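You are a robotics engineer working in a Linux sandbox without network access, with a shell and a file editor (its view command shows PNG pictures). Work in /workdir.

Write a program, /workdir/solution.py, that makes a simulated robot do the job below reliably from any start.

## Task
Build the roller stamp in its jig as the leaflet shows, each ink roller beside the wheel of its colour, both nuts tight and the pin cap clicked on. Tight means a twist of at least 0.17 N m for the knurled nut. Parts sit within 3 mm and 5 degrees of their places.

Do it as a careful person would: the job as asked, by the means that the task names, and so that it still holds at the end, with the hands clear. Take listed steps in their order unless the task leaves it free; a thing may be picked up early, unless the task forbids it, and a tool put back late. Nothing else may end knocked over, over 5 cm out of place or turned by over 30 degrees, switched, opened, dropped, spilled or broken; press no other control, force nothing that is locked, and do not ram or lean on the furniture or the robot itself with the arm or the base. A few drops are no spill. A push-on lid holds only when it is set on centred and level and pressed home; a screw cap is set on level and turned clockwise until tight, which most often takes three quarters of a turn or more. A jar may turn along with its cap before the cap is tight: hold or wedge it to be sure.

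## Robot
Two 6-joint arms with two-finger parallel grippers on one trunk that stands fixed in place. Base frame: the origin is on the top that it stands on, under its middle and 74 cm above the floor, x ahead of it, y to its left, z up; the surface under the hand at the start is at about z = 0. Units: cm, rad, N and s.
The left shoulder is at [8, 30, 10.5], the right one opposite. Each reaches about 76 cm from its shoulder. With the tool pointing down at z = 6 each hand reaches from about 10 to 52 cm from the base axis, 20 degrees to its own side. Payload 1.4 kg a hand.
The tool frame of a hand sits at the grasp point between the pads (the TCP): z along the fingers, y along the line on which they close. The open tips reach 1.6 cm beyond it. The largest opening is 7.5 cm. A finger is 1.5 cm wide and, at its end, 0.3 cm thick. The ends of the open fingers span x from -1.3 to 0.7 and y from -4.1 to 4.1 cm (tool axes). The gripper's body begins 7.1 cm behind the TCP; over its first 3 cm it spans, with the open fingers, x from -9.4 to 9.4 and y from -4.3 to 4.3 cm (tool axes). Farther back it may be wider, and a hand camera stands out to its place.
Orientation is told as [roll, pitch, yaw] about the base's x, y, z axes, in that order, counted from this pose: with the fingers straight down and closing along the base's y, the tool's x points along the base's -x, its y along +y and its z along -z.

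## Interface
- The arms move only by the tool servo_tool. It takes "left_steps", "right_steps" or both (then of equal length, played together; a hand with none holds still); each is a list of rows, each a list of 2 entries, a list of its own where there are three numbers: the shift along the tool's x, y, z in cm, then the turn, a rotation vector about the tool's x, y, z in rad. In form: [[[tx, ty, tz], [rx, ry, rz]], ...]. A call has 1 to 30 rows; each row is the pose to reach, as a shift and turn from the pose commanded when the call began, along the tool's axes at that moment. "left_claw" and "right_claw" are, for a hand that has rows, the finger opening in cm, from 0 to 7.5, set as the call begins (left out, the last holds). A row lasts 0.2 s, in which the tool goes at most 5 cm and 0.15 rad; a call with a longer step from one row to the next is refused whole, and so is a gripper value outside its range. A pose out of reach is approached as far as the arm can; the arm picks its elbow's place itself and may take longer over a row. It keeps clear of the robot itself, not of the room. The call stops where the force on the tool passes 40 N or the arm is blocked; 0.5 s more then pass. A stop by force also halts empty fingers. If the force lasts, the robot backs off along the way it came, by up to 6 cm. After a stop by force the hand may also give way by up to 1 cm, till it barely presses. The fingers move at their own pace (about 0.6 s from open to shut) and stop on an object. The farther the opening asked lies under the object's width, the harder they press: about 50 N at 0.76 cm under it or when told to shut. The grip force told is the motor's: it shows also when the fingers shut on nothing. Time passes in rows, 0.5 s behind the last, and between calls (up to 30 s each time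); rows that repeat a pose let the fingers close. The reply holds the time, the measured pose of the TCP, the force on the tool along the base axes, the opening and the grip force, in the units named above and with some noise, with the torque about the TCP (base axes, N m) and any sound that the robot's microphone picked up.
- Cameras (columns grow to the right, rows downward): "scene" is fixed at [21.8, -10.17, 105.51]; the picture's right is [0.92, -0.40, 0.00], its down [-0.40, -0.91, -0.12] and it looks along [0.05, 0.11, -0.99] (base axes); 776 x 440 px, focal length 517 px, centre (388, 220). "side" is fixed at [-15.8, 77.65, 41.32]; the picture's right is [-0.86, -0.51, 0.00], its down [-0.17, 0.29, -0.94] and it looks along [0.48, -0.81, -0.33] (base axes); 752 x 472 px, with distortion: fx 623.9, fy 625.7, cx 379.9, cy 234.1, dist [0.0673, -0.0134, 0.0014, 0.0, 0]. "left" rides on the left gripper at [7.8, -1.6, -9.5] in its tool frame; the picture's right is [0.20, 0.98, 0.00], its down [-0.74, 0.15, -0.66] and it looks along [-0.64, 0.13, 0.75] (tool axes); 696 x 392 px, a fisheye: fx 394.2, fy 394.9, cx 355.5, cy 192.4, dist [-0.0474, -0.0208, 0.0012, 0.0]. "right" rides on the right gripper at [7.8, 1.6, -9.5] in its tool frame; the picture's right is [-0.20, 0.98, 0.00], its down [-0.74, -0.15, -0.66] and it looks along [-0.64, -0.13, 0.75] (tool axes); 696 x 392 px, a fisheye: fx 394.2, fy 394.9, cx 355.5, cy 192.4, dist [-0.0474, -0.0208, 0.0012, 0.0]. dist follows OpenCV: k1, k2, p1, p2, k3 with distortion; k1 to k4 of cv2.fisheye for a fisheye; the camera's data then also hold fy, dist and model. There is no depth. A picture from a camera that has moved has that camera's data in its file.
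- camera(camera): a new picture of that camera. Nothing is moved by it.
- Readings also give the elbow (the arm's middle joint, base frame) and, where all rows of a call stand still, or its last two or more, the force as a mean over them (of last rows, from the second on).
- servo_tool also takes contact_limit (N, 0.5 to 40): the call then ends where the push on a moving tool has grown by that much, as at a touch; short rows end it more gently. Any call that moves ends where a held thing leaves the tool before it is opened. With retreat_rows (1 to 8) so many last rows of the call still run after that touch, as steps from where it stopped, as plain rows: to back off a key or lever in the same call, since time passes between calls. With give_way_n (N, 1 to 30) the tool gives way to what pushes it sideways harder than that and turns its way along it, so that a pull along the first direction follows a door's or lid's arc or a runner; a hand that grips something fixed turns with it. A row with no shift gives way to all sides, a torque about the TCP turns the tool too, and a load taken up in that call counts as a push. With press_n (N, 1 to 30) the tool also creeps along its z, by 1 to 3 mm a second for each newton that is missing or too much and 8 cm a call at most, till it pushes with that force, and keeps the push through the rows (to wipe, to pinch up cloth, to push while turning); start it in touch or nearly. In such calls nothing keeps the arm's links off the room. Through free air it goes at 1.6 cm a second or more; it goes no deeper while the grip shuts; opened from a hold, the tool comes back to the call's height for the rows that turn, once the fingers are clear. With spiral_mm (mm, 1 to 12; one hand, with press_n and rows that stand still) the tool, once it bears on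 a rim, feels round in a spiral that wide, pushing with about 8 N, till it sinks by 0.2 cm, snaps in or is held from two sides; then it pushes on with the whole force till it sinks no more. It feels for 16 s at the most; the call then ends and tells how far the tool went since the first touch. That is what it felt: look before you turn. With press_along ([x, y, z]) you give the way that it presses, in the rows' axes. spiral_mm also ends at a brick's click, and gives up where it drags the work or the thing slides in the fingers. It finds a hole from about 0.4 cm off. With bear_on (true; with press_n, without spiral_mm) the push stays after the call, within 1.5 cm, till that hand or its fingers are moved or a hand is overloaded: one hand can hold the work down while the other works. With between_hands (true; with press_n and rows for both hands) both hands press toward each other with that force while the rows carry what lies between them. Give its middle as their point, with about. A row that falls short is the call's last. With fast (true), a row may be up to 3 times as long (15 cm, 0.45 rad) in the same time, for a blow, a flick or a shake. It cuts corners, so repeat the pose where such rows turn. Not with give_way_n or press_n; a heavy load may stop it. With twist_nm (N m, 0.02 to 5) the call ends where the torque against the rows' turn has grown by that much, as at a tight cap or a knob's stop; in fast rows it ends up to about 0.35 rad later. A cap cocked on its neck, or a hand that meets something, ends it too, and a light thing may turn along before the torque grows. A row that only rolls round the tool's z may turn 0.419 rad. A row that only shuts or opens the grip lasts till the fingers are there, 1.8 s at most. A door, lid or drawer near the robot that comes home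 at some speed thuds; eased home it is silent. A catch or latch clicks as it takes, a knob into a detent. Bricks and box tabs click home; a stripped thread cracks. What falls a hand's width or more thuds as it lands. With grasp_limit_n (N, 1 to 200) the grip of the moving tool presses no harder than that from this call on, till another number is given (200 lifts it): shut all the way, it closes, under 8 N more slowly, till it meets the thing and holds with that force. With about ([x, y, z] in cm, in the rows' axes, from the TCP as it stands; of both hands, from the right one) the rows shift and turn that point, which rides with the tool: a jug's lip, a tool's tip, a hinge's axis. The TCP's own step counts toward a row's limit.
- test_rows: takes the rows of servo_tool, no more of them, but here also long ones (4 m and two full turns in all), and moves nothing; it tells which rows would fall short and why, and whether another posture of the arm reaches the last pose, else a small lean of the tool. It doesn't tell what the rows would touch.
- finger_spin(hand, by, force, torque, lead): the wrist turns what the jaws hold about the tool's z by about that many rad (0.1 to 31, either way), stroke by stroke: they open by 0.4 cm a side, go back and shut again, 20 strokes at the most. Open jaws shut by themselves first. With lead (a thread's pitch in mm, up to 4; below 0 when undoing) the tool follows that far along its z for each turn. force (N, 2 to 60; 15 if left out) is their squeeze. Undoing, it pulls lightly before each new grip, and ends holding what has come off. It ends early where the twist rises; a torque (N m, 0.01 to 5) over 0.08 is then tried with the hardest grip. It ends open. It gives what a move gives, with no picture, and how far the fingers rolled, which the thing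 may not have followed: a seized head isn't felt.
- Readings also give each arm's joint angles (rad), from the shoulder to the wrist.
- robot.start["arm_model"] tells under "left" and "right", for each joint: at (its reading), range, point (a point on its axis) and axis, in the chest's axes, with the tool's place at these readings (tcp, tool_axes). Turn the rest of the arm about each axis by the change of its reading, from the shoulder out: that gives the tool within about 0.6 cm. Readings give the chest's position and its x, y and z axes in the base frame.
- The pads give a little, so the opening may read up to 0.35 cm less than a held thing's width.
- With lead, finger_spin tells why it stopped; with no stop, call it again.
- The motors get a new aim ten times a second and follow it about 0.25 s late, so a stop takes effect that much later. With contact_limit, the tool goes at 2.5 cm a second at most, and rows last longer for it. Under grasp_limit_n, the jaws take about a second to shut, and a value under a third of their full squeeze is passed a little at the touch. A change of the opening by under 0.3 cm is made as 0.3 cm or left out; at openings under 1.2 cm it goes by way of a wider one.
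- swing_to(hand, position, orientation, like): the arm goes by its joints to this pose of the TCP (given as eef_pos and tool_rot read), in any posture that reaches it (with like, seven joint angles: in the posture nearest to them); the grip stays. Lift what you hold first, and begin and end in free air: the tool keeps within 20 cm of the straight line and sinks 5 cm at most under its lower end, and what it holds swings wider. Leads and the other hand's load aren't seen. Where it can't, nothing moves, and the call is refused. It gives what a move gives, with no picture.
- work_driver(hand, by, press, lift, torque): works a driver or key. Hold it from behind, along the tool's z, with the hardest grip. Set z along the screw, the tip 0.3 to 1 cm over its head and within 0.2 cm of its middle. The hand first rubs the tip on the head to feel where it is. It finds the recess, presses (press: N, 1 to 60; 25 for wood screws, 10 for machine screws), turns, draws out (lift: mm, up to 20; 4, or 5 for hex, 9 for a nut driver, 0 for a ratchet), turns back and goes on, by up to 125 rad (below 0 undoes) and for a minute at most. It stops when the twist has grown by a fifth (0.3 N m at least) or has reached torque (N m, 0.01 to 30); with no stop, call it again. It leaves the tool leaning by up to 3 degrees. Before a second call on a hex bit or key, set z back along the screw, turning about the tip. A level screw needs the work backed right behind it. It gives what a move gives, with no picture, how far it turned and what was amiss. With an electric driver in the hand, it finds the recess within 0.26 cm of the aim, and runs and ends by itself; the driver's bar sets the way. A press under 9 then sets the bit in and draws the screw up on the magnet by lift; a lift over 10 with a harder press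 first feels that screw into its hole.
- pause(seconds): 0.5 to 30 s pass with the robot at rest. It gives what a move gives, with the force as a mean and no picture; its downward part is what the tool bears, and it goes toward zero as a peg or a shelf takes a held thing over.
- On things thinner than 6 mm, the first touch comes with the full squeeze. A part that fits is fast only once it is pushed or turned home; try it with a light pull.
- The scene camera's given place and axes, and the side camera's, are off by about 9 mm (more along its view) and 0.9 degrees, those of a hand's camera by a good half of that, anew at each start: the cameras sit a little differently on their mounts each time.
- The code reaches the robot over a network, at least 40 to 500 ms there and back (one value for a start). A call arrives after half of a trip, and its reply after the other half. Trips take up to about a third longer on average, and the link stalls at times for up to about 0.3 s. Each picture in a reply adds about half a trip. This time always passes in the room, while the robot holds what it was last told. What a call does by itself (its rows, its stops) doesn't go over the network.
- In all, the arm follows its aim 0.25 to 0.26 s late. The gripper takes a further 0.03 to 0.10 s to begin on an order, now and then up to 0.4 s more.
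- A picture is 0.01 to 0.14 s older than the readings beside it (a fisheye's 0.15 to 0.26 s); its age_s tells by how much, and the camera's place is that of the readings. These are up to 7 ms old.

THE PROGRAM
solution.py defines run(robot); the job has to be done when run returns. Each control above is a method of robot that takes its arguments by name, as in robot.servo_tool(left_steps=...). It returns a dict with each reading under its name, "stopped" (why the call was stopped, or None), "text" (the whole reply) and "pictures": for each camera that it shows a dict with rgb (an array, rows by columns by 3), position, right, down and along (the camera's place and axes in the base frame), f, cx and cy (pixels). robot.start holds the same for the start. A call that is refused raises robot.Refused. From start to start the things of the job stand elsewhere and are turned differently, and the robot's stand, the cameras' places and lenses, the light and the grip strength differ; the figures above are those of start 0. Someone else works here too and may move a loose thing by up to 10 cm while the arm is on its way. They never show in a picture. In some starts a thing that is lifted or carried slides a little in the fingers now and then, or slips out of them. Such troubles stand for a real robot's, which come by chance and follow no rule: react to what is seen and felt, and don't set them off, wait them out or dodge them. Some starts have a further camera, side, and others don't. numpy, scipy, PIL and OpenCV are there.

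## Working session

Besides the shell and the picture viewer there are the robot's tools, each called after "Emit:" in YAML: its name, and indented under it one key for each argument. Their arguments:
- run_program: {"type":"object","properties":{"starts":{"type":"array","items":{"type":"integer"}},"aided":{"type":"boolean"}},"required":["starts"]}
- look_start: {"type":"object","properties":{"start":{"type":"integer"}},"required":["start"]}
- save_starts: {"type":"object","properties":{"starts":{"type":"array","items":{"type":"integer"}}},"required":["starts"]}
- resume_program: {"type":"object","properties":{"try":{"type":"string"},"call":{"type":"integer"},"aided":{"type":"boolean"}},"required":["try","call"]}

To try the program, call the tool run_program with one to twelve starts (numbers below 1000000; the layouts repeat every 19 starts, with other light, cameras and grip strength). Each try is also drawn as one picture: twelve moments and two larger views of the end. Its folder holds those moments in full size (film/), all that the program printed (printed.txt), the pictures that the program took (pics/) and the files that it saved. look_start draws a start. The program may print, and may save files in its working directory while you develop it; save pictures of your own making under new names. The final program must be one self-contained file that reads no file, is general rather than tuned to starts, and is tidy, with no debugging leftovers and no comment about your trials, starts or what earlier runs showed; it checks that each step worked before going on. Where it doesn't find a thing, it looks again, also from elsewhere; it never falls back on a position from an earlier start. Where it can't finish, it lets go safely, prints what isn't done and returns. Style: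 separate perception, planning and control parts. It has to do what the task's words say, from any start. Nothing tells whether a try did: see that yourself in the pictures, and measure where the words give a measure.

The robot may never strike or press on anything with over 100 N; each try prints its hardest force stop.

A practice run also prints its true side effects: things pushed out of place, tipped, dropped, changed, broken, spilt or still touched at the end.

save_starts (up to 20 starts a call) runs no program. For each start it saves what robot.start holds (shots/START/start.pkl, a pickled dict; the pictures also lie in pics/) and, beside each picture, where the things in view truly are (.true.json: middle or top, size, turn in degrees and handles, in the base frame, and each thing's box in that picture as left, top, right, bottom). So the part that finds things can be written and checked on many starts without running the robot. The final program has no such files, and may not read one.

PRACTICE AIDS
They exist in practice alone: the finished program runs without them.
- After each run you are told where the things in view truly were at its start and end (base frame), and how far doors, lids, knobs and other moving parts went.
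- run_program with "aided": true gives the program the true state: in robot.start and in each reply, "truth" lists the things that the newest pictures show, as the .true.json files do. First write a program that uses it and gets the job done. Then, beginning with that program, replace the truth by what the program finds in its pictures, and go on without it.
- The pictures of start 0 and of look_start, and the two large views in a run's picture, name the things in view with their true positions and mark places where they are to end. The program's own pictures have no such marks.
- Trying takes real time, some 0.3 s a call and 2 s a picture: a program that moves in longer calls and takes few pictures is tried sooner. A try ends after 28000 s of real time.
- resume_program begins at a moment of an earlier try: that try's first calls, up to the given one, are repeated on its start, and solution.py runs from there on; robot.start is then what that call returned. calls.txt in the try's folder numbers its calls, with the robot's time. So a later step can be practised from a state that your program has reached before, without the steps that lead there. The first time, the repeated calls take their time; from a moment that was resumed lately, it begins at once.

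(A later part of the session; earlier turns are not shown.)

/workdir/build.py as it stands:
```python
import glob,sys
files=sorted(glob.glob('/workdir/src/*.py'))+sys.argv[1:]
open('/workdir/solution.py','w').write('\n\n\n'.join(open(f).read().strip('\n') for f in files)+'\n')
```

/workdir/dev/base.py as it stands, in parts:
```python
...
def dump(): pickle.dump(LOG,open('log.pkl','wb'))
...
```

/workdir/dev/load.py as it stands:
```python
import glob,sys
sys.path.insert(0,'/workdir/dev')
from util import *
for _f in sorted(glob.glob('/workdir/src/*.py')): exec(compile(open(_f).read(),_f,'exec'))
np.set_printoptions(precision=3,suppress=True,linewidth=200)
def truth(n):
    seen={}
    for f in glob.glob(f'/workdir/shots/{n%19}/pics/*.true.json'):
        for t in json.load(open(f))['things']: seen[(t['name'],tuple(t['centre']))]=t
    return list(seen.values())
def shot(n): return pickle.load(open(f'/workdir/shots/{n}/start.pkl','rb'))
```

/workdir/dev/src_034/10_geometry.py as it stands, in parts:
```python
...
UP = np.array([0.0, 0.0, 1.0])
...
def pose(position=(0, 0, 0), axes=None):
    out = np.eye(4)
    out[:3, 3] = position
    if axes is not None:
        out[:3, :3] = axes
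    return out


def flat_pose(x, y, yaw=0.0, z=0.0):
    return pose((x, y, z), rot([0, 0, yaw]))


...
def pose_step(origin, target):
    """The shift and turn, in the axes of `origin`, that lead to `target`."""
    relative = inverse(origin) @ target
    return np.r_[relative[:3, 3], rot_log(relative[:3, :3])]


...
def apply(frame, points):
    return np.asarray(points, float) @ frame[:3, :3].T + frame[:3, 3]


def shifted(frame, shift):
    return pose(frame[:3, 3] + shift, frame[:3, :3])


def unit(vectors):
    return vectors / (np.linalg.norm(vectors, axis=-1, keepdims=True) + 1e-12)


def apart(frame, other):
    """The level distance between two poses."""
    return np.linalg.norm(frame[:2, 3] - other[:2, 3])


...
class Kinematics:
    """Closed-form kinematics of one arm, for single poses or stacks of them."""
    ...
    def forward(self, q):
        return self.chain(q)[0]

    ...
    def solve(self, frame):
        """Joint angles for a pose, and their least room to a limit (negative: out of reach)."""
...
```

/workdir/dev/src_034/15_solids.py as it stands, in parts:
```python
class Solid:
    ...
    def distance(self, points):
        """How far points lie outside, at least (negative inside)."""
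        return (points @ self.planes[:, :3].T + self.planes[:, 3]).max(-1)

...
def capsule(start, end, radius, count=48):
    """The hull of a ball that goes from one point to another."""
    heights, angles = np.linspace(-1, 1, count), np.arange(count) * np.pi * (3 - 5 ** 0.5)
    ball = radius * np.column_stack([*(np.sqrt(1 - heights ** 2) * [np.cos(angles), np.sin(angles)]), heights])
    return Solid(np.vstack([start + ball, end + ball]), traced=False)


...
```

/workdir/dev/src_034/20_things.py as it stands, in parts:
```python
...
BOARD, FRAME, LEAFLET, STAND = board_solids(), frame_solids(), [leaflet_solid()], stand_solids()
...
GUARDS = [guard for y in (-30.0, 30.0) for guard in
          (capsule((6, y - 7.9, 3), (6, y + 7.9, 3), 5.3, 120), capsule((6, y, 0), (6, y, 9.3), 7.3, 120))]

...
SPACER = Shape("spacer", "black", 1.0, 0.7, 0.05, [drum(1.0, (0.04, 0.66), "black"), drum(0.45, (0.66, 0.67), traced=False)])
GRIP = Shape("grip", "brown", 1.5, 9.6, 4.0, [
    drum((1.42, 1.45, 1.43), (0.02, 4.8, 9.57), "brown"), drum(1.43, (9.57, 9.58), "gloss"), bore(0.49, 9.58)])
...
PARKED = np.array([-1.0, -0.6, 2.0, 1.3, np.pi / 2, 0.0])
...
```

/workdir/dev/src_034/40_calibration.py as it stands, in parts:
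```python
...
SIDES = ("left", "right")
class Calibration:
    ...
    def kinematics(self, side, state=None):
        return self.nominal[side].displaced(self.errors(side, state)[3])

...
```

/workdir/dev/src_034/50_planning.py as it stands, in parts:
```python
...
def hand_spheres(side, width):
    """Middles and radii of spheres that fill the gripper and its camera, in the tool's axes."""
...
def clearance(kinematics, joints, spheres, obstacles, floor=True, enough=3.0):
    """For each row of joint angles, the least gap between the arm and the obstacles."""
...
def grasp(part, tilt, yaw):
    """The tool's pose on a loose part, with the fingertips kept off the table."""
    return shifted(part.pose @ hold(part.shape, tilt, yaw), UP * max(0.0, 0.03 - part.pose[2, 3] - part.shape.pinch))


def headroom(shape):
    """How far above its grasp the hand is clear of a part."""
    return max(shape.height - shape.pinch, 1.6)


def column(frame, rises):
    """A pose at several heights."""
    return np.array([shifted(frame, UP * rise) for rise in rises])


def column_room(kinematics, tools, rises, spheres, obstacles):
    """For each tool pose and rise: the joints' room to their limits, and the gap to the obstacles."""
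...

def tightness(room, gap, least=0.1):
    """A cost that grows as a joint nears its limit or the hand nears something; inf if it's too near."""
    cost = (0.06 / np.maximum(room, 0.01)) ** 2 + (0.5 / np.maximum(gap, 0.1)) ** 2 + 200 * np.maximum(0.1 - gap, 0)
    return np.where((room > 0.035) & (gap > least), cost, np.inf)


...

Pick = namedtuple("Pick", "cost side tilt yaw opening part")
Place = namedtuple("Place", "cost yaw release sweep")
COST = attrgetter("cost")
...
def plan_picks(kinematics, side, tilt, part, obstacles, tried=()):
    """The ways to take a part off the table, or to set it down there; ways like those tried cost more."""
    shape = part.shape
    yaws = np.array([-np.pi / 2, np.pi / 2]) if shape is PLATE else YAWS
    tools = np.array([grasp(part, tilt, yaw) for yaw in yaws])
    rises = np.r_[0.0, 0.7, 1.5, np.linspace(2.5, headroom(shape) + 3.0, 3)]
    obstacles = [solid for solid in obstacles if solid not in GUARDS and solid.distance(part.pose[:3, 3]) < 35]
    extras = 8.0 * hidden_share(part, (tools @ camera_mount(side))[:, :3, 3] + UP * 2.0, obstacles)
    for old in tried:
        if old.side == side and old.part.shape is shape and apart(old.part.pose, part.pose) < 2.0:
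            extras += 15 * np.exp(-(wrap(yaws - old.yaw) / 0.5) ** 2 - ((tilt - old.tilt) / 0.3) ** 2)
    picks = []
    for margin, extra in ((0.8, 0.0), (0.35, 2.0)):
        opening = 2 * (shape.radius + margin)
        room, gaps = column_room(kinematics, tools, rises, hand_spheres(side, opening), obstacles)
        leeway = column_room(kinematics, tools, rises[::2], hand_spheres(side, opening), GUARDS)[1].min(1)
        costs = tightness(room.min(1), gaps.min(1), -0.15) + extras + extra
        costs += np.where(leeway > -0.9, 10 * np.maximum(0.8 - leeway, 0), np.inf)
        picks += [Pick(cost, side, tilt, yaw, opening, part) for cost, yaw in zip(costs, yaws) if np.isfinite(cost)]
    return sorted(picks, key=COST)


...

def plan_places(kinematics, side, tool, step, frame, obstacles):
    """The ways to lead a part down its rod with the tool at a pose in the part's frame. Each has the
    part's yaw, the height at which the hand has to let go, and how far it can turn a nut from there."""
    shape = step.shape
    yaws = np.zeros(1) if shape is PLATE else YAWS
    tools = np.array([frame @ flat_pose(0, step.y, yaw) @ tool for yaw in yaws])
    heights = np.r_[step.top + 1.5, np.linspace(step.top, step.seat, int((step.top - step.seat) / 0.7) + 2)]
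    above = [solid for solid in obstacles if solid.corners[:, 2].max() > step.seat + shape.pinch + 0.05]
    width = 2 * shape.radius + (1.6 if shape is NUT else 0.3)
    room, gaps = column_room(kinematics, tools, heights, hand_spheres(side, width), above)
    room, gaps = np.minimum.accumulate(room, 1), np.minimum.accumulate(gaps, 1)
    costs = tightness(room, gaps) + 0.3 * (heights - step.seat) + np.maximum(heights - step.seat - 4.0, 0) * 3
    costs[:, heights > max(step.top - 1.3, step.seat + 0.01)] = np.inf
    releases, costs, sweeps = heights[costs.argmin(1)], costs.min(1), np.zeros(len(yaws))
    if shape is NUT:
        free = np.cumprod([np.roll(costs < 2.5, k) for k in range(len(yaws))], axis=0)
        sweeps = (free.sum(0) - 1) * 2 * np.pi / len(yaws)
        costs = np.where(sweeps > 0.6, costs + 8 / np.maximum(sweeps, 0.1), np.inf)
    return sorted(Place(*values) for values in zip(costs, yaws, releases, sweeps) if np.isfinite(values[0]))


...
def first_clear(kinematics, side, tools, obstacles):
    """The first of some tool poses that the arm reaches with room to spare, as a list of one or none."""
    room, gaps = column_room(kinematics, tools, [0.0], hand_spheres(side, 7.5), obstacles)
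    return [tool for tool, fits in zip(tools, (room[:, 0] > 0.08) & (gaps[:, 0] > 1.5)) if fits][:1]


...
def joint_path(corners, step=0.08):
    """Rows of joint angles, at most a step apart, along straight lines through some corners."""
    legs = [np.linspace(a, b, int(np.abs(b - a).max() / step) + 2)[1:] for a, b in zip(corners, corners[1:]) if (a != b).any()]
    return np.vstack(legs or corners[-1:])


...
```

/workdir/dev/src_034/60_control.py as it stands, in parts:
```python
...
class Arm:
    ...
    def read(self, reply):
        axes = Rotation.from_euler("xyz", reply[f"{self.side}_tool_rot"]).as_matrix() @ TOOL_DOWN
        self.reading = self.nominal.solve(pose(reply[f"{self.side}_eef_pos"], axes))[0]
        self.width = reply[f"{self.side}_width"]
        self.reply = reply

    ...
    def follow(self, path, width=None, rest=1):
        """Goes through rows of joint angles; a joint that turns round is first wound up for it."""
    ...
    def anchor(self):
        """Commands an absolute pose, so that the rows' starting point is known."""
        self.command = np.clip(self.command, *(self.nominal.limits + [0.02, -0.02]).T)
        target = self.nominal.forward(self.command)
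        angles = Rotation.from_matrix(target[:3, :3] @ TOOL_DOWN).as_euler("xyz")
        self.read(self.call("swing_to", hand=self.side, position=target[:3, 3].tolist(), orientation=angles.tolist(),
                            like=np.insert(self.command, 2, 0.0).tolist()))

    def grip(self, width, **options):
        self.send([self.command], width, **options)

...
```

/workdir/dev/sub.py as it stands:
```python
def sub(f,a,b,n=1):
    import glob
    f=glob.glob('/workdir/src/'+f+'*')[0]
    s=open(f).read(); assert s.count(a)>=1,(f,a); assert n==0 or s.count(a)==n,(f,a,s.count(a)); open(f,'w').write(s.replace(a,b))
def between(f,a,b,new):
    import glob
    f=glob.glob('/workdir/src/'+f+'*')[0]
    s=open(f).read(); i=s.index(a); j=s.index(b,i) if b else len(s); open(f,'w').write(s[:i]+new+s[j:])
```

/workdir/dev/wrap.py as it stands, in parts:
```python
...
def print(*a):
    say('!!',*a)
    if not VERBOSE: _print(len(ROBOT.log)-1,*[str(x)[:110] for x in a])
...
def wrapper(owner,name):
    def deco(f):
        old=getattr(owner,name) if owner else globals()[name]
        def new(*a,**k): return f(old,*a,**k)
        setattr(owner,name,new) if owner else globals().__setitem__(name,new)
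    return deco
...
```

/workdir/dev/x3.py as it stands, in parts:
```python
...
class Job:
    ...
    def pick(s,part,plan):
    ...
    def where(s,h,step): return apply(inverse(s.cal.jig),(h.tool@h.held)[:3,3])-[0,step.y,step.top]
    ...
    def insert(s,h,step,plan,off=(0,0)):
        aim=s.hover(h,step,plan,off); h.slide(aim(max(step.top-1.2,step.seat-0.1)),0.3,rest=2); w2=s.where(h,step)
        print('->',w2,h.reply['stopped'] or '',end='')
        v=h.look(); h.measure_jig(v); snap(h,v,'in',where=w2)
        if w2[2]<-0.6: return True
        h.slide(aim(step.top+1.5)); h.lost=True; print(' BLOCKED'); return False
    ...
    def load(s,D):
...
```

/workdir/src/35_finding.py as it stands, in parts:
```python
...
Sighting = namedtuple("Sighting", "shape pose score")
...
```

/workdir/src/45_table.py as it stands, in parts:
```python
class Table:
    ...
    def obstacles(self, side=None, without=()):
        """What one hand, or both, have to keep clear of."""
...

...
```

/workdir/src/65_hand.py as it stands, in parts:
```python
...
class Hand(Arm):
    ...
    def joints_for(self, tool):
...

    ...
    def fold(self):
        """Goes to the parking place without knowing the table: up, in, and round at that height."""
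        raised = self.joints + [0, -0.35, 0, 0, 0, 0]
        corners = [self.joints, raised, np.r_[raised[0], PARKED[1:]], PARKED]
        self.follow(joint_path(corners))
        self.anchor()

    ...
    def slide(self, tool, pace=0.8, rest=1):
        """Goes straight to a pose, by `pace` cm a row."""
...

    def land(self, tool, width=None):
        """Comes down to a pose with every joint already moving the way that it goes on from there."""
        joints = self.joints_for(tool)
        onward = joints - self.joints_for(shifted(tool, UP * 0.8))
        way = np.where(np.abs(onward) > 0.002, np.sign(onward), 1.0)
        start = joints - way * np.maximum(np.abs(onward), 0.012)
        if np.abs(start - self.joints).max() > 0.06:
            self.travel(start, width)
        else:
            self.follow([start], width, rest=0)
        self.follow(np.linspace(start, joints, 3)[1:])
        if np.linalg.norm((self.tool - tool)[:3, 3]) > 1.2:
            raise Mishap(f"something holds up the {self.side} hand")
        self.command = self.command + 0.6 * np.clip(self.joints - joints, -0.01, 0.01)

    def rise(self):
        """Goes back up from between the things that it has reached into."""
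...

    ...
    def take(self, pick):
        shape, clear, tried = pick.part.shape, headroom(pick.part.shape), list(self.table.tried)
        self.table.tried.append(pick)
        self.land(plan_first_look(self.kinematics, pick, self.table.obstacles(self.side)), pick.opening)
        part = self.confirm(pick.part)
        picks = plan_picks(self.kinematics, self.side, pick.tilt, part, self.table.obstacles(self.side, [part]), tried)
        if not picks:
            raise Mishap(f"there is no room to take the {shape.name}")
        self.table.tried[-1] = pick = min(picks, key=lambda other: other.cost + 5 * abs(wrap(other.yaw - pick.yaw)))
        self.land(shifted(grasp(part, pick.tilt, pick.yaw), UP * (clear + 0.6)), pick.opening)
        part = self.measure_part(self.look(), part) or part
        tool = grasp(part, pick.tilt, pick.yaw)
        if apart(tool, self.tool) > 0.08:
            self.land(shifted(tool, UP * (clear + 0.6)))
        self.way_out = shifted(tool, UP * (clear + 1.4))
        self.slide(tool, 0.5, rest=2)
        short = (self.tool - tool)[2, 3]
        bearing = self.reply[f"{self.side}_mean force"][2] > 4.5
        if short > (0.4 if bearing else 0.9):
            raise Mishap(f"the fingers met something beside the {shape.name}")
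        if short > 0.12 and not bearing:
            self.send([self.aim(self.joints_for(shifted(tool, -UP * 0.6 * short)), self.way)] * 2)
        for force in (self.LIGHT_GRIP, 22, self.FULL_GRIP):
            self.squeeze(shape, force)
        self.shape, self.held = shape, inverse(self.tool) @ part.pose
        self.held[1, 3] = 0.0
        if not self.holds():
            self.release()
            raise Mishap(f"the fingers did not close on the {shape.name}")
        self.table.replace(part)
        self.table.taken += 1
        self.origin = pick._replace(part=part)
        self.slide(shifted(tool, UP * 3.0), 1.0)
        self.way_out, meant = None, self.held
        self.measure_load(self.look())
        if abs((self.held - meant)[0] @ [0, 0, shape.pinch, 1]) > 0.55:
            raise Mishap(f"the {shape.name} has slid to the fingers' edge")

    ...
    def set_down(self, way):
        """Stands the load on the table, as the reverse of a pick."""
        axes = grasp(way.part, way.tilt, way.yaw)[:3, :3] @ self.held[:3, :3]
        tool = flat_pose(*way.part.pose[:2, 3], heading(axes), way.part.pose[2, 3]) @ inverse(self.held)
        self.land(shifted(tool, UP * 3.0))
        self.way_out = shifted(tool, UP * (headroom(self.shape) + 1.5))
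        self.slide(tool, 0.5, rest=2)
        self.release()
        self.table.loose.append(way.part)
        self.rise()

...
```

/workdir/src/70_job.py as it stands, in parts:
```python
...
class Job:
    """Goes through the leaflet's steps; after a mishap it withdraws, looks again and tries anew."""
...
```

```bash
cd /workdir; cat > dev/probe2.py <<'E'
import pickle
def run(robot):
    job=Job(robot); out=[]
    for h in job.hands.values(): h.fold()
    h=job.hands['right']; K=h.nominal
    for width in (3.6,2.0):
        h.follow(joint_path([h.joints,np.r_[0.9,-0.5,1.9,1.2,np.pi/2,0]]),width); h.anchor(); h.grip(width)
        for tilt in (-0.85,-0.7,-0.55,-0.4,-0.2,0.0,0.3,0.6,0.9):
            for yaw in np.arange(-3.1,3.1,0.31):
                g=grasp(Sighting(SPACER,flat_pose(5.7,-18.1),1),tilt,yaw)
                tools=np.array([shifted(g,[0,3.5,z]) for z in (8,4)]+[shifted(g,[0,y,0]) for y in np.r_[3.5,2.75,np.arange(2,-0.6,-0.25)]])
                room,gap=column_room(K,tools,[0.0],hand_spheres('right',width),STAND)
                if room[:12].min()<0.01 or gap[:12].min()<-0.2: continue
                q,_=K.solve(tools); mid=np.r_[q[0][0],-0.3,1.5,1.0,np.pi/2,q[0][5]]
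                qs=np.vstack([np.linspace(h.command,mid,7)[1:],np.linspace(mid,q[0],6)[1:-1],q]); o=K.forward(h.command)
                try: t=robot.test_rows(right_steps=[pose_step(o,K.forward(r)).reshape(2,3).tolist() for r in qs])['text']
                except robot.Refused as e: t='REF '+str(e)
                out.append((width,tilt,yaw,qs,t))
    h.follow(joint_path([h.joints,PARKED])); h.anchor()
    pickle.dump(out,open('probe.pkl','wb'))
E
python build.py dev/probe2.py
```

```text
(no output)
```

Emit:
run_program:
  starts: [8]

```text
start 8: the program ran to its end; ended at 61 s after 96 calls; force stops 0; side effects: none; picture: runs/035_start8/film.png
truly, at the start (base frame, cm): red picture wheel middle [18.7, -0.4, 0.6], turned -58.0 degrees; red ink roller middle [26.9, -25.8, 1.0], turned -138.0 degrees; yellow picture wheel middle [37.9, 14.8, 0.6], turned -86.0 degrees; spacer ring middle [10.8, -10.3, 0.4], turned -65.0 degrees; yellow ink roller middle [38.3, -23.6, 1.0], turned 83.0 degrees; green picture wheel middle [20.2, 13.5, 0.6], turned 71.0 degrees; spacer ring middle [10.7, -0.5, 0.4], turned -67.0 degrees; green ink roller middle [35.5, -16.7, 1.0], turned -83.0 degrees; blue picture wheel middle [35.1, 26.2, 0.6], turned -88.0 degrees; spacer ring middle [5.7, -18.1, 0.4], turned 26.0 degrees; blue ink roller middle [17.0, -14.3, 1.0], turned 122.0 degrees; purple picture wheel middle [15.5, 23.7, 0.6], turned 22.0 degrees; spacer ring middle [12.0, -5.1, 0.4], turned -18.0 degrees; purple ink roller middle [24.9, -17.2, 1.0], turned 75.0 degrees; wooden grip middle [41.6, -33.2, 4.8], turned 25.0 degrees; side plate middle [39.0, 2.0, 1.3], turned -90.0 degrees
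truly, at the end (base frame, cm): red picture wheel middle [18.7, -0.4, 0.6], turned -58.0 degrees; red ink roller middle [26.9, -25.8, 1.0], turned -138.0 degrees; yellow picture wheel middle [37.9, 14.8, 0.6], turned -86.0 degrees; spacer ring middle [10.8, -10.3, 0.4], turned -65.0 degrees; yellow ink roller middle [38.3, -23.6, 1.0], turned 83.0 degrees; green picture wheel middle [20.2, 13.5, 0.6], turned 71.0 degrees; spacer ring middle [10.7, -0.5, 0.4], turned -67.0 degrees; green ink roller middle [35.5, -16.7, 1.0], turned -83.0 degrees; blue picture wheel middle [35.1, 26.2, 0.6], turned -88.0 degrees; spacer ring middle [5.7, -18.1, 0.4], turned 26.0 degrees; blue ink roller middle [17.0, -14.3, 1.0], turned 122.0 degrees; purple picture wheel middle [15.5, 23.7, 0.6], turned 22.0 degrees; spacer ring middle [12.0, -5.1, 0.4], turned -18.0 degrees; purple ink roller middle [24.9, -17.2, 1.0], turned 75.0 degrees; wooden grip middle [41.6, -33.2, 4.8], turned 25.0 degrees; side plate middle [39.0, 2.0, 1.3], turned -90.0 degrees
```

```bash
cd /workdir; python - <<'E'
import pickle,re,numpy as np
D=pickle.load(open('runs/035_start8/probe.pkl','rb'))
ys=np.r_[99,98,3.5,2.75,np.arange(2,-0.6,-0.25)]
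from collections import defaultdict
T=defaultdict(list)
for w,tilt,yaw,qs,t in D:
    m=re.search(r'short: row ([\d, ]+)\(row \d+: ([^;]*); short by ([\d.]+)',t)
    if m:
        rows=[int(x) for x in m.group(1).split(',')]; r=rows[0]-11
        s='%.2f/%s%s'%(ys[r],m.group(3),'' if 'body' in m.group(2) else m.group(2)[:10]) if r>=0 else 'early'
    else: s=t[:20]
    T[w,tilt].append('%.1f:%s'%(yaw,s))
for k,v in T.items(): print(k,*v)
E
```

```text
(3.6, -0.85) 0.3:0.25/0.4
(3.6, -0.7) 0.3:0.75/0.4 2.8:early
(3.6, -0.55) 0.3:1.00/0.5 0.6:0.00/0.5 0.9:every row is in reac 2.8:early
(3.6, -0.4) 0.3:1.50/0.4 0.6:0.50/0.5 0.9:-0.25/0.3 1.2:every row is in reac 2.8:early
(3.6, -0.2) 0.3:2.00/0.7 0.6:1.25/0.3 0.9:0.25/0.5 1.2:-0.50/0.4 2.8:early
(3.6, 0.0) 0.6:2.00/0.6 0.9:1.25/0.3 2.5:1.75/0.5
(3.6, 0.3) -3.1:2.00/1.1 0.6:3.50/0.9 0.9:2.75/0.7 2.5:3.50/0.6
(2.0, -0.85) -3.1:early 0.0:0.75/0.5 0.3:-0.50/0.5
(2.0, -0.7) -3.1:early 0.0:1.25/0.3 0.3:0.00/0.5 2.8:early
(2.0, -0.55) -3.1:early -2.8:early -0.3:2.75/0.5 0.0:1.50/0.5 0.3:0.50/0.4 0.6:-0.25/0.4 0.9:every row is in reac 2.8:early
(2.0, -0.4) -3.1:early -2.8:early -2.5:early -0.6:3.50/3.4 -0.3:2.75/0.3 0.0:2.00/0.4 0.3:1.00/0.3 0.6:0.00/0.5 0.9:-0.50/0.3 1.2:every row is in reac 2.8:early
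(2.0, -0.2) -3.1:early -2.8:early -2.5:early -0.6:3.50/2.5 -0.3:2.00/1.0 0.0:2.00/0.5 0.3:1.50/0.5 0.6:0.75/0.4 0.9:0.00/0.5 1.2:-0.50/0.4 2.8:early
(2.0, 0.0) -3.1:2.00/0.6 -2.8:2.00/0.6 -2.5:3.50/1.6 -0.6:3.50/1.6 -0.3:2.00/0.7 0.0:2.00/0.6 0.3:2.00/0.6 0.6:1.75/0.4 0.9:1.00/0.4 2.5:1.50/0.4 2.8:2.00/0.5
(2.0, 0.3) -3.1:1.75/0.5 -2.8:2.00/0.5 -0.3:early 0.0:1.75/0.5 0.3:2.00/1.0 0.6:2.75/0.5 0.9:2.00/1.1 2.5:2.75/0.5 2.8:2.75/0.5
(2.0, 0.6) 0.3:early 0.6:early 2.8:2.75/0.7
```

```bash
cd /workdir; cat > dev/guardfit.py <<'E'
import pickle,re,numpy as np,glob
for f in sorted(glob.glob('/workdir/src/*.py')): exec(open(f).read())
np.set_printoptions(precision=2,suppress=True,linewidth=200)
start=pickle.load(open('/workdir/shots/8/start.pkl','rb')); K={s:Kinematics(start,s) for s in SIDES}
rows=[(('right',w,tilt,yaw),qs,t,12) for w,tilt,yaw,qs,t in pickle.load(open('/workdir/runs/035_start8/probe.pkl','rb'))]
rows+=[((d[0],3.0,d[4],d[5]),d[-2],d[-1],11) for d in pickle.load(open('/workdir/runs/019_start8/probe.pkl','rb'))]
lim=[];free=[]
for key,qs,t,first in rows:
    m=re.search(r'short: row ([\d, ]+)\(row \d+: ([^;]*); short by ([\d.]+)',t); T=K[key[0]].forward(qs)
    if m and 'body' in m.group(2):
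        r=int(m.group(1).split(',')[0])-1; s=float(m.group(3))
        if r<=first: continue
        d=T[r-1,:3,3]-T[r,:3,3]; lim.append((key,shifted(T[r],unit(d)*s)))
    elif 'every row' in t: free+=[(key,x) for x in T[first:]]
def lee(key,T):
    S=hand_spheres(key[0],key[1]); P=apply(T,S[:,:3]); g=np.min([s.distance(P) for s in GUARDS],0)-S[:,3]; return g.min(),S[g.argmin(),:3]
if __name__=='__main__':
    print(len(lim),len(free))
    L=[(k,*lee(k,T),T[:3,3]) for k,T in lim]
    for k,g,s,p in L[::4]: print(k[0][0],k[1],k[2],'%.1f'%k[3],'%.2f'%g,s,p)
    print(np.percentile([l[1] for l in L],[0,10,50,90,100])); print(np.percentile([lee(k,T)[0] for k,T in free],[0,1,5]))
E
python dev/guardfit.py
```

```text
135 1717
r 3.6 -0.85 0.3 -2.08 [ 0.5  -2.04  0.6 ] [  6.91 -17.06   1.45]
r 3.6 -0.4 0.3 -1.37 [ 0.32 -2.29 -1.4 ] [  6.39 -15.98   1.69]
r 3.6 -0.2 0.6 -1.46 [ 0.32 -2.29 -1.4 ] [  6.05 -16.3    1.69]
r 3.6 0.0 0.9 -1.33 [ 0.32 -2.29 -1.4 ] [  5.77 -16.45   1.63]
r 2.0 -0.85 0.0 -1.43 [ 0.17 -1.69 -2.2 ] [  6.97 -16.85   1.45]
r 2.0 -0.55 -0.3 -0.95 [-0.17 -2.15 -4.1 ] [  6.59 -15.13   1.65]
r 2.0 -0.4 -0.3 -1.10 [-1.07 -2.15 -4.1 ] [  6.39 -15.27   1.69]
r 2.0 -0.4 0.9 -1.89 [ 0.45 -1.3   0.  ] [  6.13 -17.72   1.69]
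r 2.0 -0.2 0.6 -1.36 [ 0.32 -1.49 -1.4 ] [  6.05 -16.7    1.69]
r 2.0 0.0 -2.8 -1.22 [-2.37  1.91 -3.1 ] [  5.59 -15.54   1.63]
r 2.0 0.0 0.6 -0.89 [ 0.17 -1.69 -2.2 ] [  5.8  -15.88   1.63]
r 2.0 0.3 -3.1 -1.14 [-0.78  1.91 -3.1 ] [  6.05 -15.83   1.77]
r 2.0 0.3 0.6 -0.67 [ 0.01 -1.91 -3.1 ] [  5.41 -15.05   1.77]
r 2.0 0.6 2.8 -0.82 [-0.17  2.15 -4.1 ] [  6.45 -14.92   1.76]
l 3.0 0.0 -1.2 -2.04 [  8.3  -1.6 -10. ] [ 8.23 16.4   1.2 ]
l 3.0 0.0 -0.2 -1.35 [-1.97  2.65 -4.1 ] [ 2.14 15.79  0.8 ]
l 3.0 0.3 -1.7 -0.53 [-3.95 -2.41 -3.1 ] [ 11.46 -15.46   0.97]
l 3.0 0 -3.1 -0.69 [-4.67 -2.65 -4.1 ] [12.18 15.4   2.13]
l 3.0 0.6 -0.3 -0.41 [-0.3   2.84 -5.2 ] [11.55 15.67  1.76]
l 3.0 0.3 1.4 -1.83 [  8.3  -1.6 -10. ] [13.14 43.96  3.87]
r 3.0 -0.6 1.0 -0.98 [ 0.56 -1.65  1.45] [  6.2  -17.24   7.05]
r 3.0 -0.3 1.4 -0.88 [ 0.56 -1.65  1.45] [  5.8  -17.52   6.95]
r 3.0 0.3 1.0 -1.28 [ 0.56 -1.65  1.45] [  5.52 -18.4    7.47]
r 3.0 0 2.1 -0.65 [0.56 1.65 1.45] [  9.84 -18.29   7.38]
r 3.0 0.6 0.3 -0.34 [-0.5 -3.3 -7.5] [  9.15 -18.67   7.11]
r 3.0 -0.6 1.7 -0.08 [-2.74  1.99 -1.4 ] [ 12.63 -23.42   6.95]
r 3.0 -0.3 -1.0 -0.59 [-1.07 -2.65 -4.1 ] [ 11.69 -16.3    1.35]
r 3.0 0 -2.8 -0.52 [-3.95  2.41 -3.1 ] [ 11.29 -15.84   3.93]
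r 3.0 0.3 -3.1 -0.53 [-3.95  2.41 -3.1 ] [ 11.75 -15.8    1.17]
r 3.0 0.6 0.3 -0.26 [ 0.01 -2.41 -3.1 ] [ 10.65 -16.07   3.16]
r 3.0 -0.6 1.7 -0.43 [-1.07  2.65 -4.1 ] [ 14.53 -23.42   1.55]
r 3.0 -0.3 2.1 -0.23 [-3.95  2.41 -3.1 ] [ 14.41 -23.89   5.15]
r 3.0 0 0.0 -1.95 [  8.3   1.6 -10. ] [ 14.82 -24.4    1.33]
r 3.0 0.3 0.0 -0.34 [  8.3   1.6 -10. ] [ 14.35 -24.4    7.27]
[-2.08 -1.7  -0.88 -0.26  0.56]
[-2.52 -1.38 -0.52]
```

```bash
cd /workdir; cat > /tmp/g.py <<'E'
__name__='x'; exec(open('/workdir/dev/guardfit.py').read())
from scipy.optimize import least_squares
lim=[(k,T) for k,T in lim if lee(k,T)[1][2]>-6 and abs(T[0,3]-6)+0<9 and abs(abs(T[1,3])-30)>8]
print(len(lim))
Ts=np.array([T for k,T in lim]); W=np.array([k[1] for k,T in lim]); TF=np.array([T for k,T in free]); WF=np.array([k[1] for k,T in free])
def gap(p,Ts,W,n):
    z0,half=p[:2]; out=[]
    for c in p[2:].reshape(n,7):
        pts=np.linspace(c[:3],c[3:6],15)
        for s in (-1,1):
            L=np.broadcast_to(pts,(len(Ts),15,3)).copy(); L[...,1]=s*(L[...,1]+W[:,None]/2)
            P=np.einsum('nij,nkj->nki',Ts[:,:3,:3],L)+Ts[:,None,:3,3]
            y=np.maximum(np.abs(np.abs(P[...,1])-30)-half,0)
            out.append(np.sqrt((P[...,0]-6)**2+y**2+(P[...,2]-z0)**2).min(1)-c[6])
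    return np.min(out,0)
for n,p0 in ((1,[3,7.9,0,0.2,1,-2,1,-4,5.5]),(2,[3,7.9,0,0.2,1,0,0.5,-2,4.8,-1,0.5,-1,-4,1,-5,5.5]),(2,[3,7.9,0,0.2,1,0,1.5,-5,4.8,0,0.2,1,-6,1.5,-5,4.8])):
    p0=np.array(p0,float)
    r=least_squares(lambda p:np.r_[gap(p,Ts,W,n),np.minimum(gap(p,TF,WF,n)+0.3,0),0.02*(p-p0)],p0,loss='soft_l1',f_scale=0.1)
    e=gap(r.x,Ts,W,n); print(r.x,'\n',np.percentile(e,[0,5,25,50,75,95,100]),gap(r.x,TF,WF,n).min())
E
python /tmp/g.py
```

```text
99
[ 4.75  7.09 -1.34 -0.19 -1.53 -0.78  0.2  -6.48  6.83] 
 [-0.68 -0.57 -0.14  0.01  0.18  1.07  2.39] -0.4299640352605083
[ 4.1   6.94 -0.38 -0.71  1.29  0.14  1.76 -5.19  5.5  -0.3  -0.28 -1.76 -6.3   1.84 -5.51  5.65] 
 [-1.06 -0.26 -0.07 -0.01  0.08  0.41  1.19] -0.18749985164645366
[ 3.91  6.99 -0.12 -1.15  1.63  0.28  2.08 -5.02  5.22 -0.39 -0.27  0.52 -6.83  1.63 -6.25  5.72] 
 [-0.92 -0.25 -0.06 -0.    0.05  0.32  1.14] -0.31545849253814495
```

```bash
cd /workdir; cat > /tmp/g2.py <<'E'
__name__='x'; exec(open('/workdir/dev/guardfit.py').read())
from scipy.optimize import least_squares
def pts(L): 
    S=np.array([hand_spheres(k[0],k[1]) for k,T in L]); Ts=np.array([T for k,T in L])
    return np.einsum('nij,nkj->nki',Ts[:,:3,:3],S[...,:3])+Ts[:,None,:3,3],S[...,3].copy(),S
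A=pts(lim); F=pts(free)
def gap(p,D):
    P,r,S=D; z0,half,R,h2,R2,cam,body=p
    r=r-cam*(S[...,0]>3)-body*((S[...,2]<-7)&(S[...,0]<=3))
    y=np.abs(np.abs(P[...,1])-30); x=P[...,0]-6
    a=np.sqrt(x**2+np.maximum(y-half,0)**2+(P[...,2]-z0)**2)-R
    b=np.sqrt(x**2+y**2+np.maximum(P[...,2]-h2,0)**2)-R2
    return (np.minimum(a,b)-r).min(1)
p0=np.array([4,7.5,4.8,9.3,7.3,0,0.])
r=least_squares(lambda p:np.r_[gap(p,A),np.minimum(gap(p,F)+0.3,0),0.02*(p-p0)],p0,loss='soft_l1',f_scale=0.1)
e=gap(r.x,A); print(r.x,'\n',np.percentile(e,[0,5,25,50,75,95,100]),gap(r.x,F).min())
for i in np.argsort(e)[np.r_[0:5,-12:0]]: print(lim[i][0],lim[i][1][:3,3],round(e[i],2),lee(*lim[i])[1])
for tilt,yaw in ((-0.55,0.9),(-0.4,1.2),(-0.6,0.9),(-0.45,1.05),(-0.45,1.22),(-0.25,1.4)):
    g=grasp(Sighting(SPACER,flat_pose(5.7,-18.1),1),tilt,yaw); print(tilt,yaw,gap(r.x,pts([(('right',w),g) for w in (3.6,2.7,2)])),K['right'].solve(g))
E
python /tmp/g2.py
```

```text
[ 4.17  6.98  4.7  10.61  6.77  1.63  0.11] 
 [-1.16 -0.6  -0.13  0.01  0.16  0.72  1.73] -0.9315806940408311
('left', 3.0, -0.3, np.float64(2.7925268031909267)) [11.75 15.59  4.95] -1.16 [-4.67 -2.65 -4.1 ]
('right', 3.0, 0, np.float64(0.6981317007977319)) [  5.79 -18.02   7.43] -1.0 [ 0.56 -1.65  1.45]
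('right', 3.0, 0, np.float64(2.443460952792061)) [  5.61 -18.02   7.33] -0.94 [0.56 1.65 1.45]
('right', 3.0, -0.3, np.float64(-2.792526803190927)) [ 10.85 -16.     5.55] -0.86 [-3.95  2.41 -3.1 ]
('right', 3.0, -0.3, np.float64(0.6981317007977319)) [  6.15 -17.72   7.45] -0.84 [ 0.56 -1.65  1.45]
('right', 3.0, 0.3, np.float64(0.0)) [ 11.05 -15.8    0.97] 0.38 [-0.17 -2.65 -4.1 ]
('right', 3.0, 0.3, np.float64(2.0943951023931957)) [ 11.58 -16.1    1.07] 0.4 [-0.17  2.65 -4.1 ]
('right', 3.0, 0, np.float64(1.0471975511965974)) [ 11.46 -15.69   1.03] 0.49 [  8.3   1.6 -10. ]
('right', 3.0, -0.3, np.float64(1.3962634015954638)) [ 10.   -17.82   3.3 ] 0.56 [0.53 1.69 1.1 ]
('right', 3.0, -0.6, np.float64(1.0471975511965974)) [ 13.3  -23.54   3.05] 0.65 [0.53 1.69 1.1 ]
('left', 3.0, 0, np.float64(-1.3962634015954636)) [12.32 15.28  4.03] 0.88 [  8.3  -1.6 -10. ]
('left', 3.0, 0, np.float64(0.6981317007977319)) [13.29 44.38  2.73] 0.89 [  8.3  -1.6 -10. ]
('right', 3.0, 0, np.float64(1.7453292519943293)) [ 11.38 -15.68   3.43] 0.92 [  8.3   1.6 -10. ]
('left', 3.0, 0, np.float64(1.0471975511965974)) [13.26 44.41  3.83] 1.03 [  8.3  -1.6 -10. ]
('right', 3.0, -0.3, np.float64(2.443460952792061)) [ 10.95 -15.42   1.45] 1.34 [-0.17  2.65 -4.1 ]
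('right', 3.0, -0.6, np.float64(1.3962634015954638)) [ 14.87 -23.42   0.65] 1.57 [  8.3   1.6 -10. ]
('right', 3.0, -0.6, np.float64(0.6981317007977319)) [ 13.56 -23.76   0.75] 1.73 [  8.3   1.6 -10. ]
-0.55 0.9 [-0.02  0.1   0.23] (array([1.23, 0.24, 2.27, 1.16, 1.4 , 0.28]), np.float64(0.37920142510466914))
-0.4 1.2 [0.35 0.37 0.41] (array([1.4 , 0.11, 2.32, 1.11, 1.49, 0.19]), np.float64(0.4304024274947347))
-0.6 0.9 [0.03 0.17 0.29] (array([1.22, 0.29, 2.25, 1.18, 1.39, 0.27]), np.float64(0.3547914777798935))
-0.45 1.05 [0.13 0.21 0.29] (array([1.32, 0.15, 2.3 , 1.12, 1.45, 0.25]), np.float64(0.41445620623843604))
-0.45 1.22 [0.46 0.46 0.5 ] (array([1.41, 0.17, 2.28, 1.13, 1.49, 0.17]), np.float64(0.4042178066680442))
-0.25 1.4 [0.45 0.39 0.36] (array([ 1.51, -0.04,  2.39,  1.04,  1.54,  0.11]), np.float64(0.4977598751476211))
```

```bash
cd /workdir; python - <<'E'
import sys; sys.path.insert(0,'dev')
from sub import *
sub('20','''(capsule((6, y - 7.9, 3), (6, y + 7.9, 3), 5.3, 120), capsule((6, y, 0), (6, y, 9.3), 7.3, 120))]''',
 '''(capsule((6, y - 7, 4.2), (6, y + 7, 4.2), 4.75, 120), capsule((6, y, 0), (6, y, 10.6), 6.8, 120))]''')
between('50','def column(','def tightness','''def raised(tool, rise, slant=0.0):
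    """A tool pose higher up; with a slant also shifted to its camera's side, by that share of the rise."""
    return shifted(tool, rise * (UP + slant * unit(tool[:3, 0] * [1, 1, 0])))


def column_room(kinematics, tools, rises, spheres, obstacles, slant=0.0):
    """For each tool pose and rise: the joints' room to their limits, and the gap to the obstacles."""
    joints, room = (a.reshape(len(tools), len(rises), -1) for a in
                    kinematics.solve(np.array([raised(tool, rise, slant) for tool in tools for rise in rises])))
    gaps = np.zeros(room.shape[:2])
    reached = room[..., 0] > 0
    if reached.any():
        gaps[reached] = clearance(kinematics, joints[reached], spheres, obstacles, floor=False, enough=2.0)
    return room[..., 0], gaps


''')
sub('50','"cost side tilt yaw opening part"','"cost side tilt yaw slant opening part"')
between('50','    picks = []\n    for margin','def plan_places','''    cornered = min(guard.distance(part.pose[:3, 3]) for guard in GUARDS) < shape.radius + 2.0
    picks = []
    for (margin, extra), slant in product(((0.8, 0.0), (0.35, 2.0)), (0.0, -1.0)[:1 + cornered]):
        opening = 2 * (shape.radius + margin)
        room, gaps = column_room(kinematics, tools, rises, hand_spheres(side, opening), obstacles, slant)
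        leeway = column_room(kinematics, tools, rises, hand_spheres(side, opening), GUARDS, slant)[1].min(1)
        costs = tightness(room.min(1), gaps.min(1), -0.15) + extras + extra + 2 * abs(slant)
        costs += np.where(leeway > -0.2, 10 * np.maximum(1.4 - leeway, 0), np.inf)
        picks += [Pick(cost, side, tilt, yaw, slant, opening, part) for cost, yaw in zip(costs, yaws) if np.isfinite(cost)]
    return sorted(picks, key=COST)


def plan_first_look(kinematics, pick, obstacles):
    """A tool pose over a pick; for a tall part it stands back, so that the camera sees all of it."""
    shape = pick.part.shape
    tool = raised(grasp(pick.part, pick.tilt, pick.yaw), headroom(shape) + 3.0, pick.slant)
    back = unit(tool[:3, 0] * [1, 1, 0]) * shape.height * (shape is GRIP)
    return (first_clear(kinematics, pick.side, [shifted(tool, back * share) for share in (0.5, 0.3)], obstacles) + [tool])[0]


''')
sub('50','''"""The ways to take a part off the table, or to set it down there; ways like those tried cost more."""''',
 '''"""The ways to take a part off the table, or to set it down there; ways like those tried cost more.
    Beside an arm's foot the hand may come in at a slant."""''')
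sub('65','''    def land(self, tool, width=None):''','''    def land(self, tool, width=None, slant=0.0):''')
sub('65','''self.joints_for(shifted(tool, UP * 0.8))''','''self.joints_for(raised(tool, 0.8, slant))''')
sub('65','''self.table.obstacles(self.side)), pick.opening)''','''self.table.obstacles(self.side)), pick.opening, pick.slant)''')
sub('65','''self.land(shifted(grasp(part, pick.tilt, pick.yaw), UP * (clear + 0.6)), pick.opening)''','''self.land(raised(grasp(part, pick.tilt, pick.yaw), clear + 0.6, pick.slant), pick.opening, pick.slant)''')
sub('65','''        tool = grasp(part, pick.tilt, pick.yaw)
        if apart(tool, self.tool) > 0.08:
            self.land(shifted(tool, UP * (clear + 0.6)))
        self.way_out = shifted(tool, UP * (clear + 1.4))
''','''        tool = grasp(part, pick.tilt, pick.yaw)
        if apart(over := raised(tool, clear + 0.6, pick.slant), self.tool) > 0.08:
            self.land(over, slant=pick.slant)
        self.way_out = raised(tool, clear + 1.4, pick.slant)
''')
sub('65','''self.slide(shifted(tool, UP * 3.0), 1.0)''','''self.slide(raised(tool, 3.0, pick.slant), 1.0)''')
sub('65','''        self.land(shifted(tool, UP * 3.0))
        self.way_out = shifted(tool, UP * (headroom(self.shape) + 1.5))''','''        self.land(raised(tool, 3.0, way.slant), slant=way.slant)
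        self.way_out = raised(tool, headroom(self.shape) + 1.5, way.slant)''')
sub('65','''raised = self.joints + [0, -0.35, 0, 0, 0, 0]
        corners = [self.joints, raised, np.r_[raised[0], PARKED[1:]], PARKED]''','''lifted = self.joints + [0, -0.35, 0, 0, 0, 0]
        corners = [self.joints, lifted, np.r_[lifted[0], PARKED[1:]], PARKED]''')
E
grep -n "column(" src/*.py; cat dev/test_plan.py
```

```text
exec(open('/workdir/dev/load.py').read()); import time
def name(t): return t['name'].replace(' picture','').replace(' ink','').replace(' ring','').replace('wooden ','')
BY={st.shape.name:st.shape for st in STEPS}
def world(n):
    s=shot(n); tr=truth(n); v=View(s['pictures']['scene']); pl=np.array([t['centre'] for t in tr if t['name']=='side plate'][0])
    cal=Calibration(s); cal.state[:2]=pl[:2]-[10,4]; T=Table(cal); v.pose=fit_camera(v,moved(BOARD+FRAME,cal.jig()))
    T.leaflet=find_leaflet(v,cal.jig()); T.bars=flat_pose(*pl[:2])
    T.loose=[Sighting(BY[name(t)],flat_pose(*t['centre'][:2],0,PLATE_REST if 'plate' in t['name'] else 0),1) for t in tr]
    S=find_round_parts(v,[NUT,SPACER,CAP],T.structures()+T.hulls())
    for h,c in ((NUT,2),(CAP,1)): T.loose+=[p for p in S if p.shape is h][:c]
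    return cal,T,v
if __name__=='__main__':
  for n in map(int,sys.argv[1:]):
    cal,T,v=world(n); line='%d %s J%s L%s:'%(n,cal.state[:2],[len(plan_jig_views(cal.kinematics(d),d,cal.jig(),T.obstacles(d))) for d in SIDES],[len(plan_lookouts(cal.kinematics(d),d,T.obstacles(d))) for d in SIDES]); t0=time.time()
    for st in STEPS:
        pk,way=Planner(T,st).choose(plan_spots(T,v,st.shape))
        if pk is None: line+=' !%s(%d)'%(st.shape.name,len(T.parts(st.shape)))
        else: line+=' %s%d:%.0f%s'%(pk.side[0],10*pk.tilt,pk.cost,'>%.0f,%.0f'%tuple(way.part.pose[:2,3]) if way else ''); T.replace(pk.part)
        T.built.append(st); T.taken+=1
        if st.shape in (NUT,CAP):
            P=Planner(T,st); d,t=P.regrasp(); line+='(%s%d %.1f)'%(d[0],10*t,plan_places(P.arms[d],d,hold(st.shape,t,0),st,cal.frame(),T.obstacles(d))[0].sweep)
    print(line,'%.0fs'%(time.time()-t0),flush=True)
```

```bash
cd /workdir; (python dev/test_plan.py 8 3 15 17 16 > /tmp/p1.txt 2>&1 &); python dev/test_plan.py 18 0 1 2 4 > /tmp/p2.txt 2>&1; sleep 10; cat /tmp/p1.txt /tmp/p2.txt
```

```text
8 [29. -2.] J[4, 4] L[6, 6]: l0:2 l0:2 l0:1 l0:1 l0:1 l0:1 l0:1 r-4:17 l-2:4 r6:4 r6:4 r6:3 l2:2 r2:2 r2:1 r2:1 l4:5(l2 2.6) r1:4(r1 3.1) r2:2(r3 0.0) 106s
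3 [34.  3.] J[4, 4] L[6, 6]: l0:2 l0:2 l0:2 l0:1 l0:1 l0:1 l0:1 r4:2 l0:1 r6:4 r6:4 r6:3 l2:2 l2:2 r3:2 l2:1 l4:6(l2 2.6) r3:5(r3 2.4) r3:2(r3 0.0) 68s
15 [34.  3.] J[4, 4] L[6, 6]: l0:2 l0:2 l0:1 l0:1 l0:1 l0:1 l0:1 l0:1 l-2:4 r6:4 r6:4 r6:3 r6:3 l3:2 r3:2 l2:1 l4:6(l2 2.6) r3:5(r3 2.4) l3:2(l3 0.0) 73s
17 [29. -2.] J[4, 4] L[6, 6]: r2:3 l0:2 l0:1 l0:1 l0:1 l0:2 l0:1 r2:2 l0:1 r6:4 r6:4 r6:3 r-4:9 l2:2 r6:3 r2:1 l4:5(l2 2.6) r1:4(r1 3.1) l2:2(l3 0.0) 90s
16 [34.  3.] J[4, 4] L[6, 6]: l0:2 l0:2 l0:1 l0:1 l-6:6 l0:1 l1:1 r4:3 l0:1 r6:4 r6:4 r6:3 l2:2 l2:2 r3:2 l2:1 l3:6(l2 2.6) r3:5(r3 2.4) l2:2(l3 0.0) 74s
18 [34. 33.] J[4, 1] L[6, 6]: l0:2 l0:2 l0:1 l0:1 l0:1 l0:1 l4:2 l0:1 l0:1 l0:2 l0:1 l0:1 l0:1 l0:1 l6:5 l0:1 l0:3(l0 4.0) l0:3(l0 4.2) l0:1(l3 0.0) 61s
0 [34.  3.] J[4, 4] L[6, 6]: l0:2 l0:2 l0:2 l0:1 l0:1 l2:2 l0:1 l2:36 l0:1 l2:3 r6:4 r6:3 l2:2 l3:2 r4:2 l2:1 l3:5(l2 2.6) r3:5(r3 2.4) r3:3(l3 0.0) 124s
1 [34.  3.] J[4, 4] L[6, 6]: l0:2 l0:2 l0:2 l0:1 l0:1 l0:1 l0:1 r4:2 l0:1 l2:3 r6:4 r6:3 r6:3 l3:2 r3:2 l2:1 l4:6(l2 2.6) r3:5(r3 2.4) r3:2(l3 0.0) 67s
2 [34.  3.] J[4, 4] L[6, 6]: l0:2 l0:2 l0:2 l0:1 l0:1 l0:1 l0:1 l0:1 l0:1 r6:4 r6:4 r6:3 l2:2 r4:2 r3:2 l2:1 l4:6(l2 2.6) r3:5(r3 2.4) r3:2(r3 0.0) 79s
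4 [34.  3.] J[4, 4] L[6, 6]: l0:2 l0:2 l0:2 l0:1 l0:1 l0:1 l0:1 r4:2 l0:1 r6:4 l2:3 r6:3 l4:3 l2:2 r3:2 l2:1 l4:5(l2 2.6) r3:5(r3 2.4) l3:2(r3 0.0) 75s
```

```bash
cd /workdir; cat > dev/e8.py <<'E'
@wrapper(Job,'tasks')
def _(old,s):
    t=old(s); return [t[0],t[2]]
@wrapper(Planner,'choose')
def _(old,s,spots):
    keep=s.table.loose
    s.table.loose=[p._replace(score=0.59) if p.shape is SPACER and apart(p.pose,flat_pose(5.7,-18.1))>2 else p for p in keep]
    try: return old(s,spots)
    finally:
        pass
E
python build.py dev/wrap.py dev/e8.py
```

```text
(no output)
```

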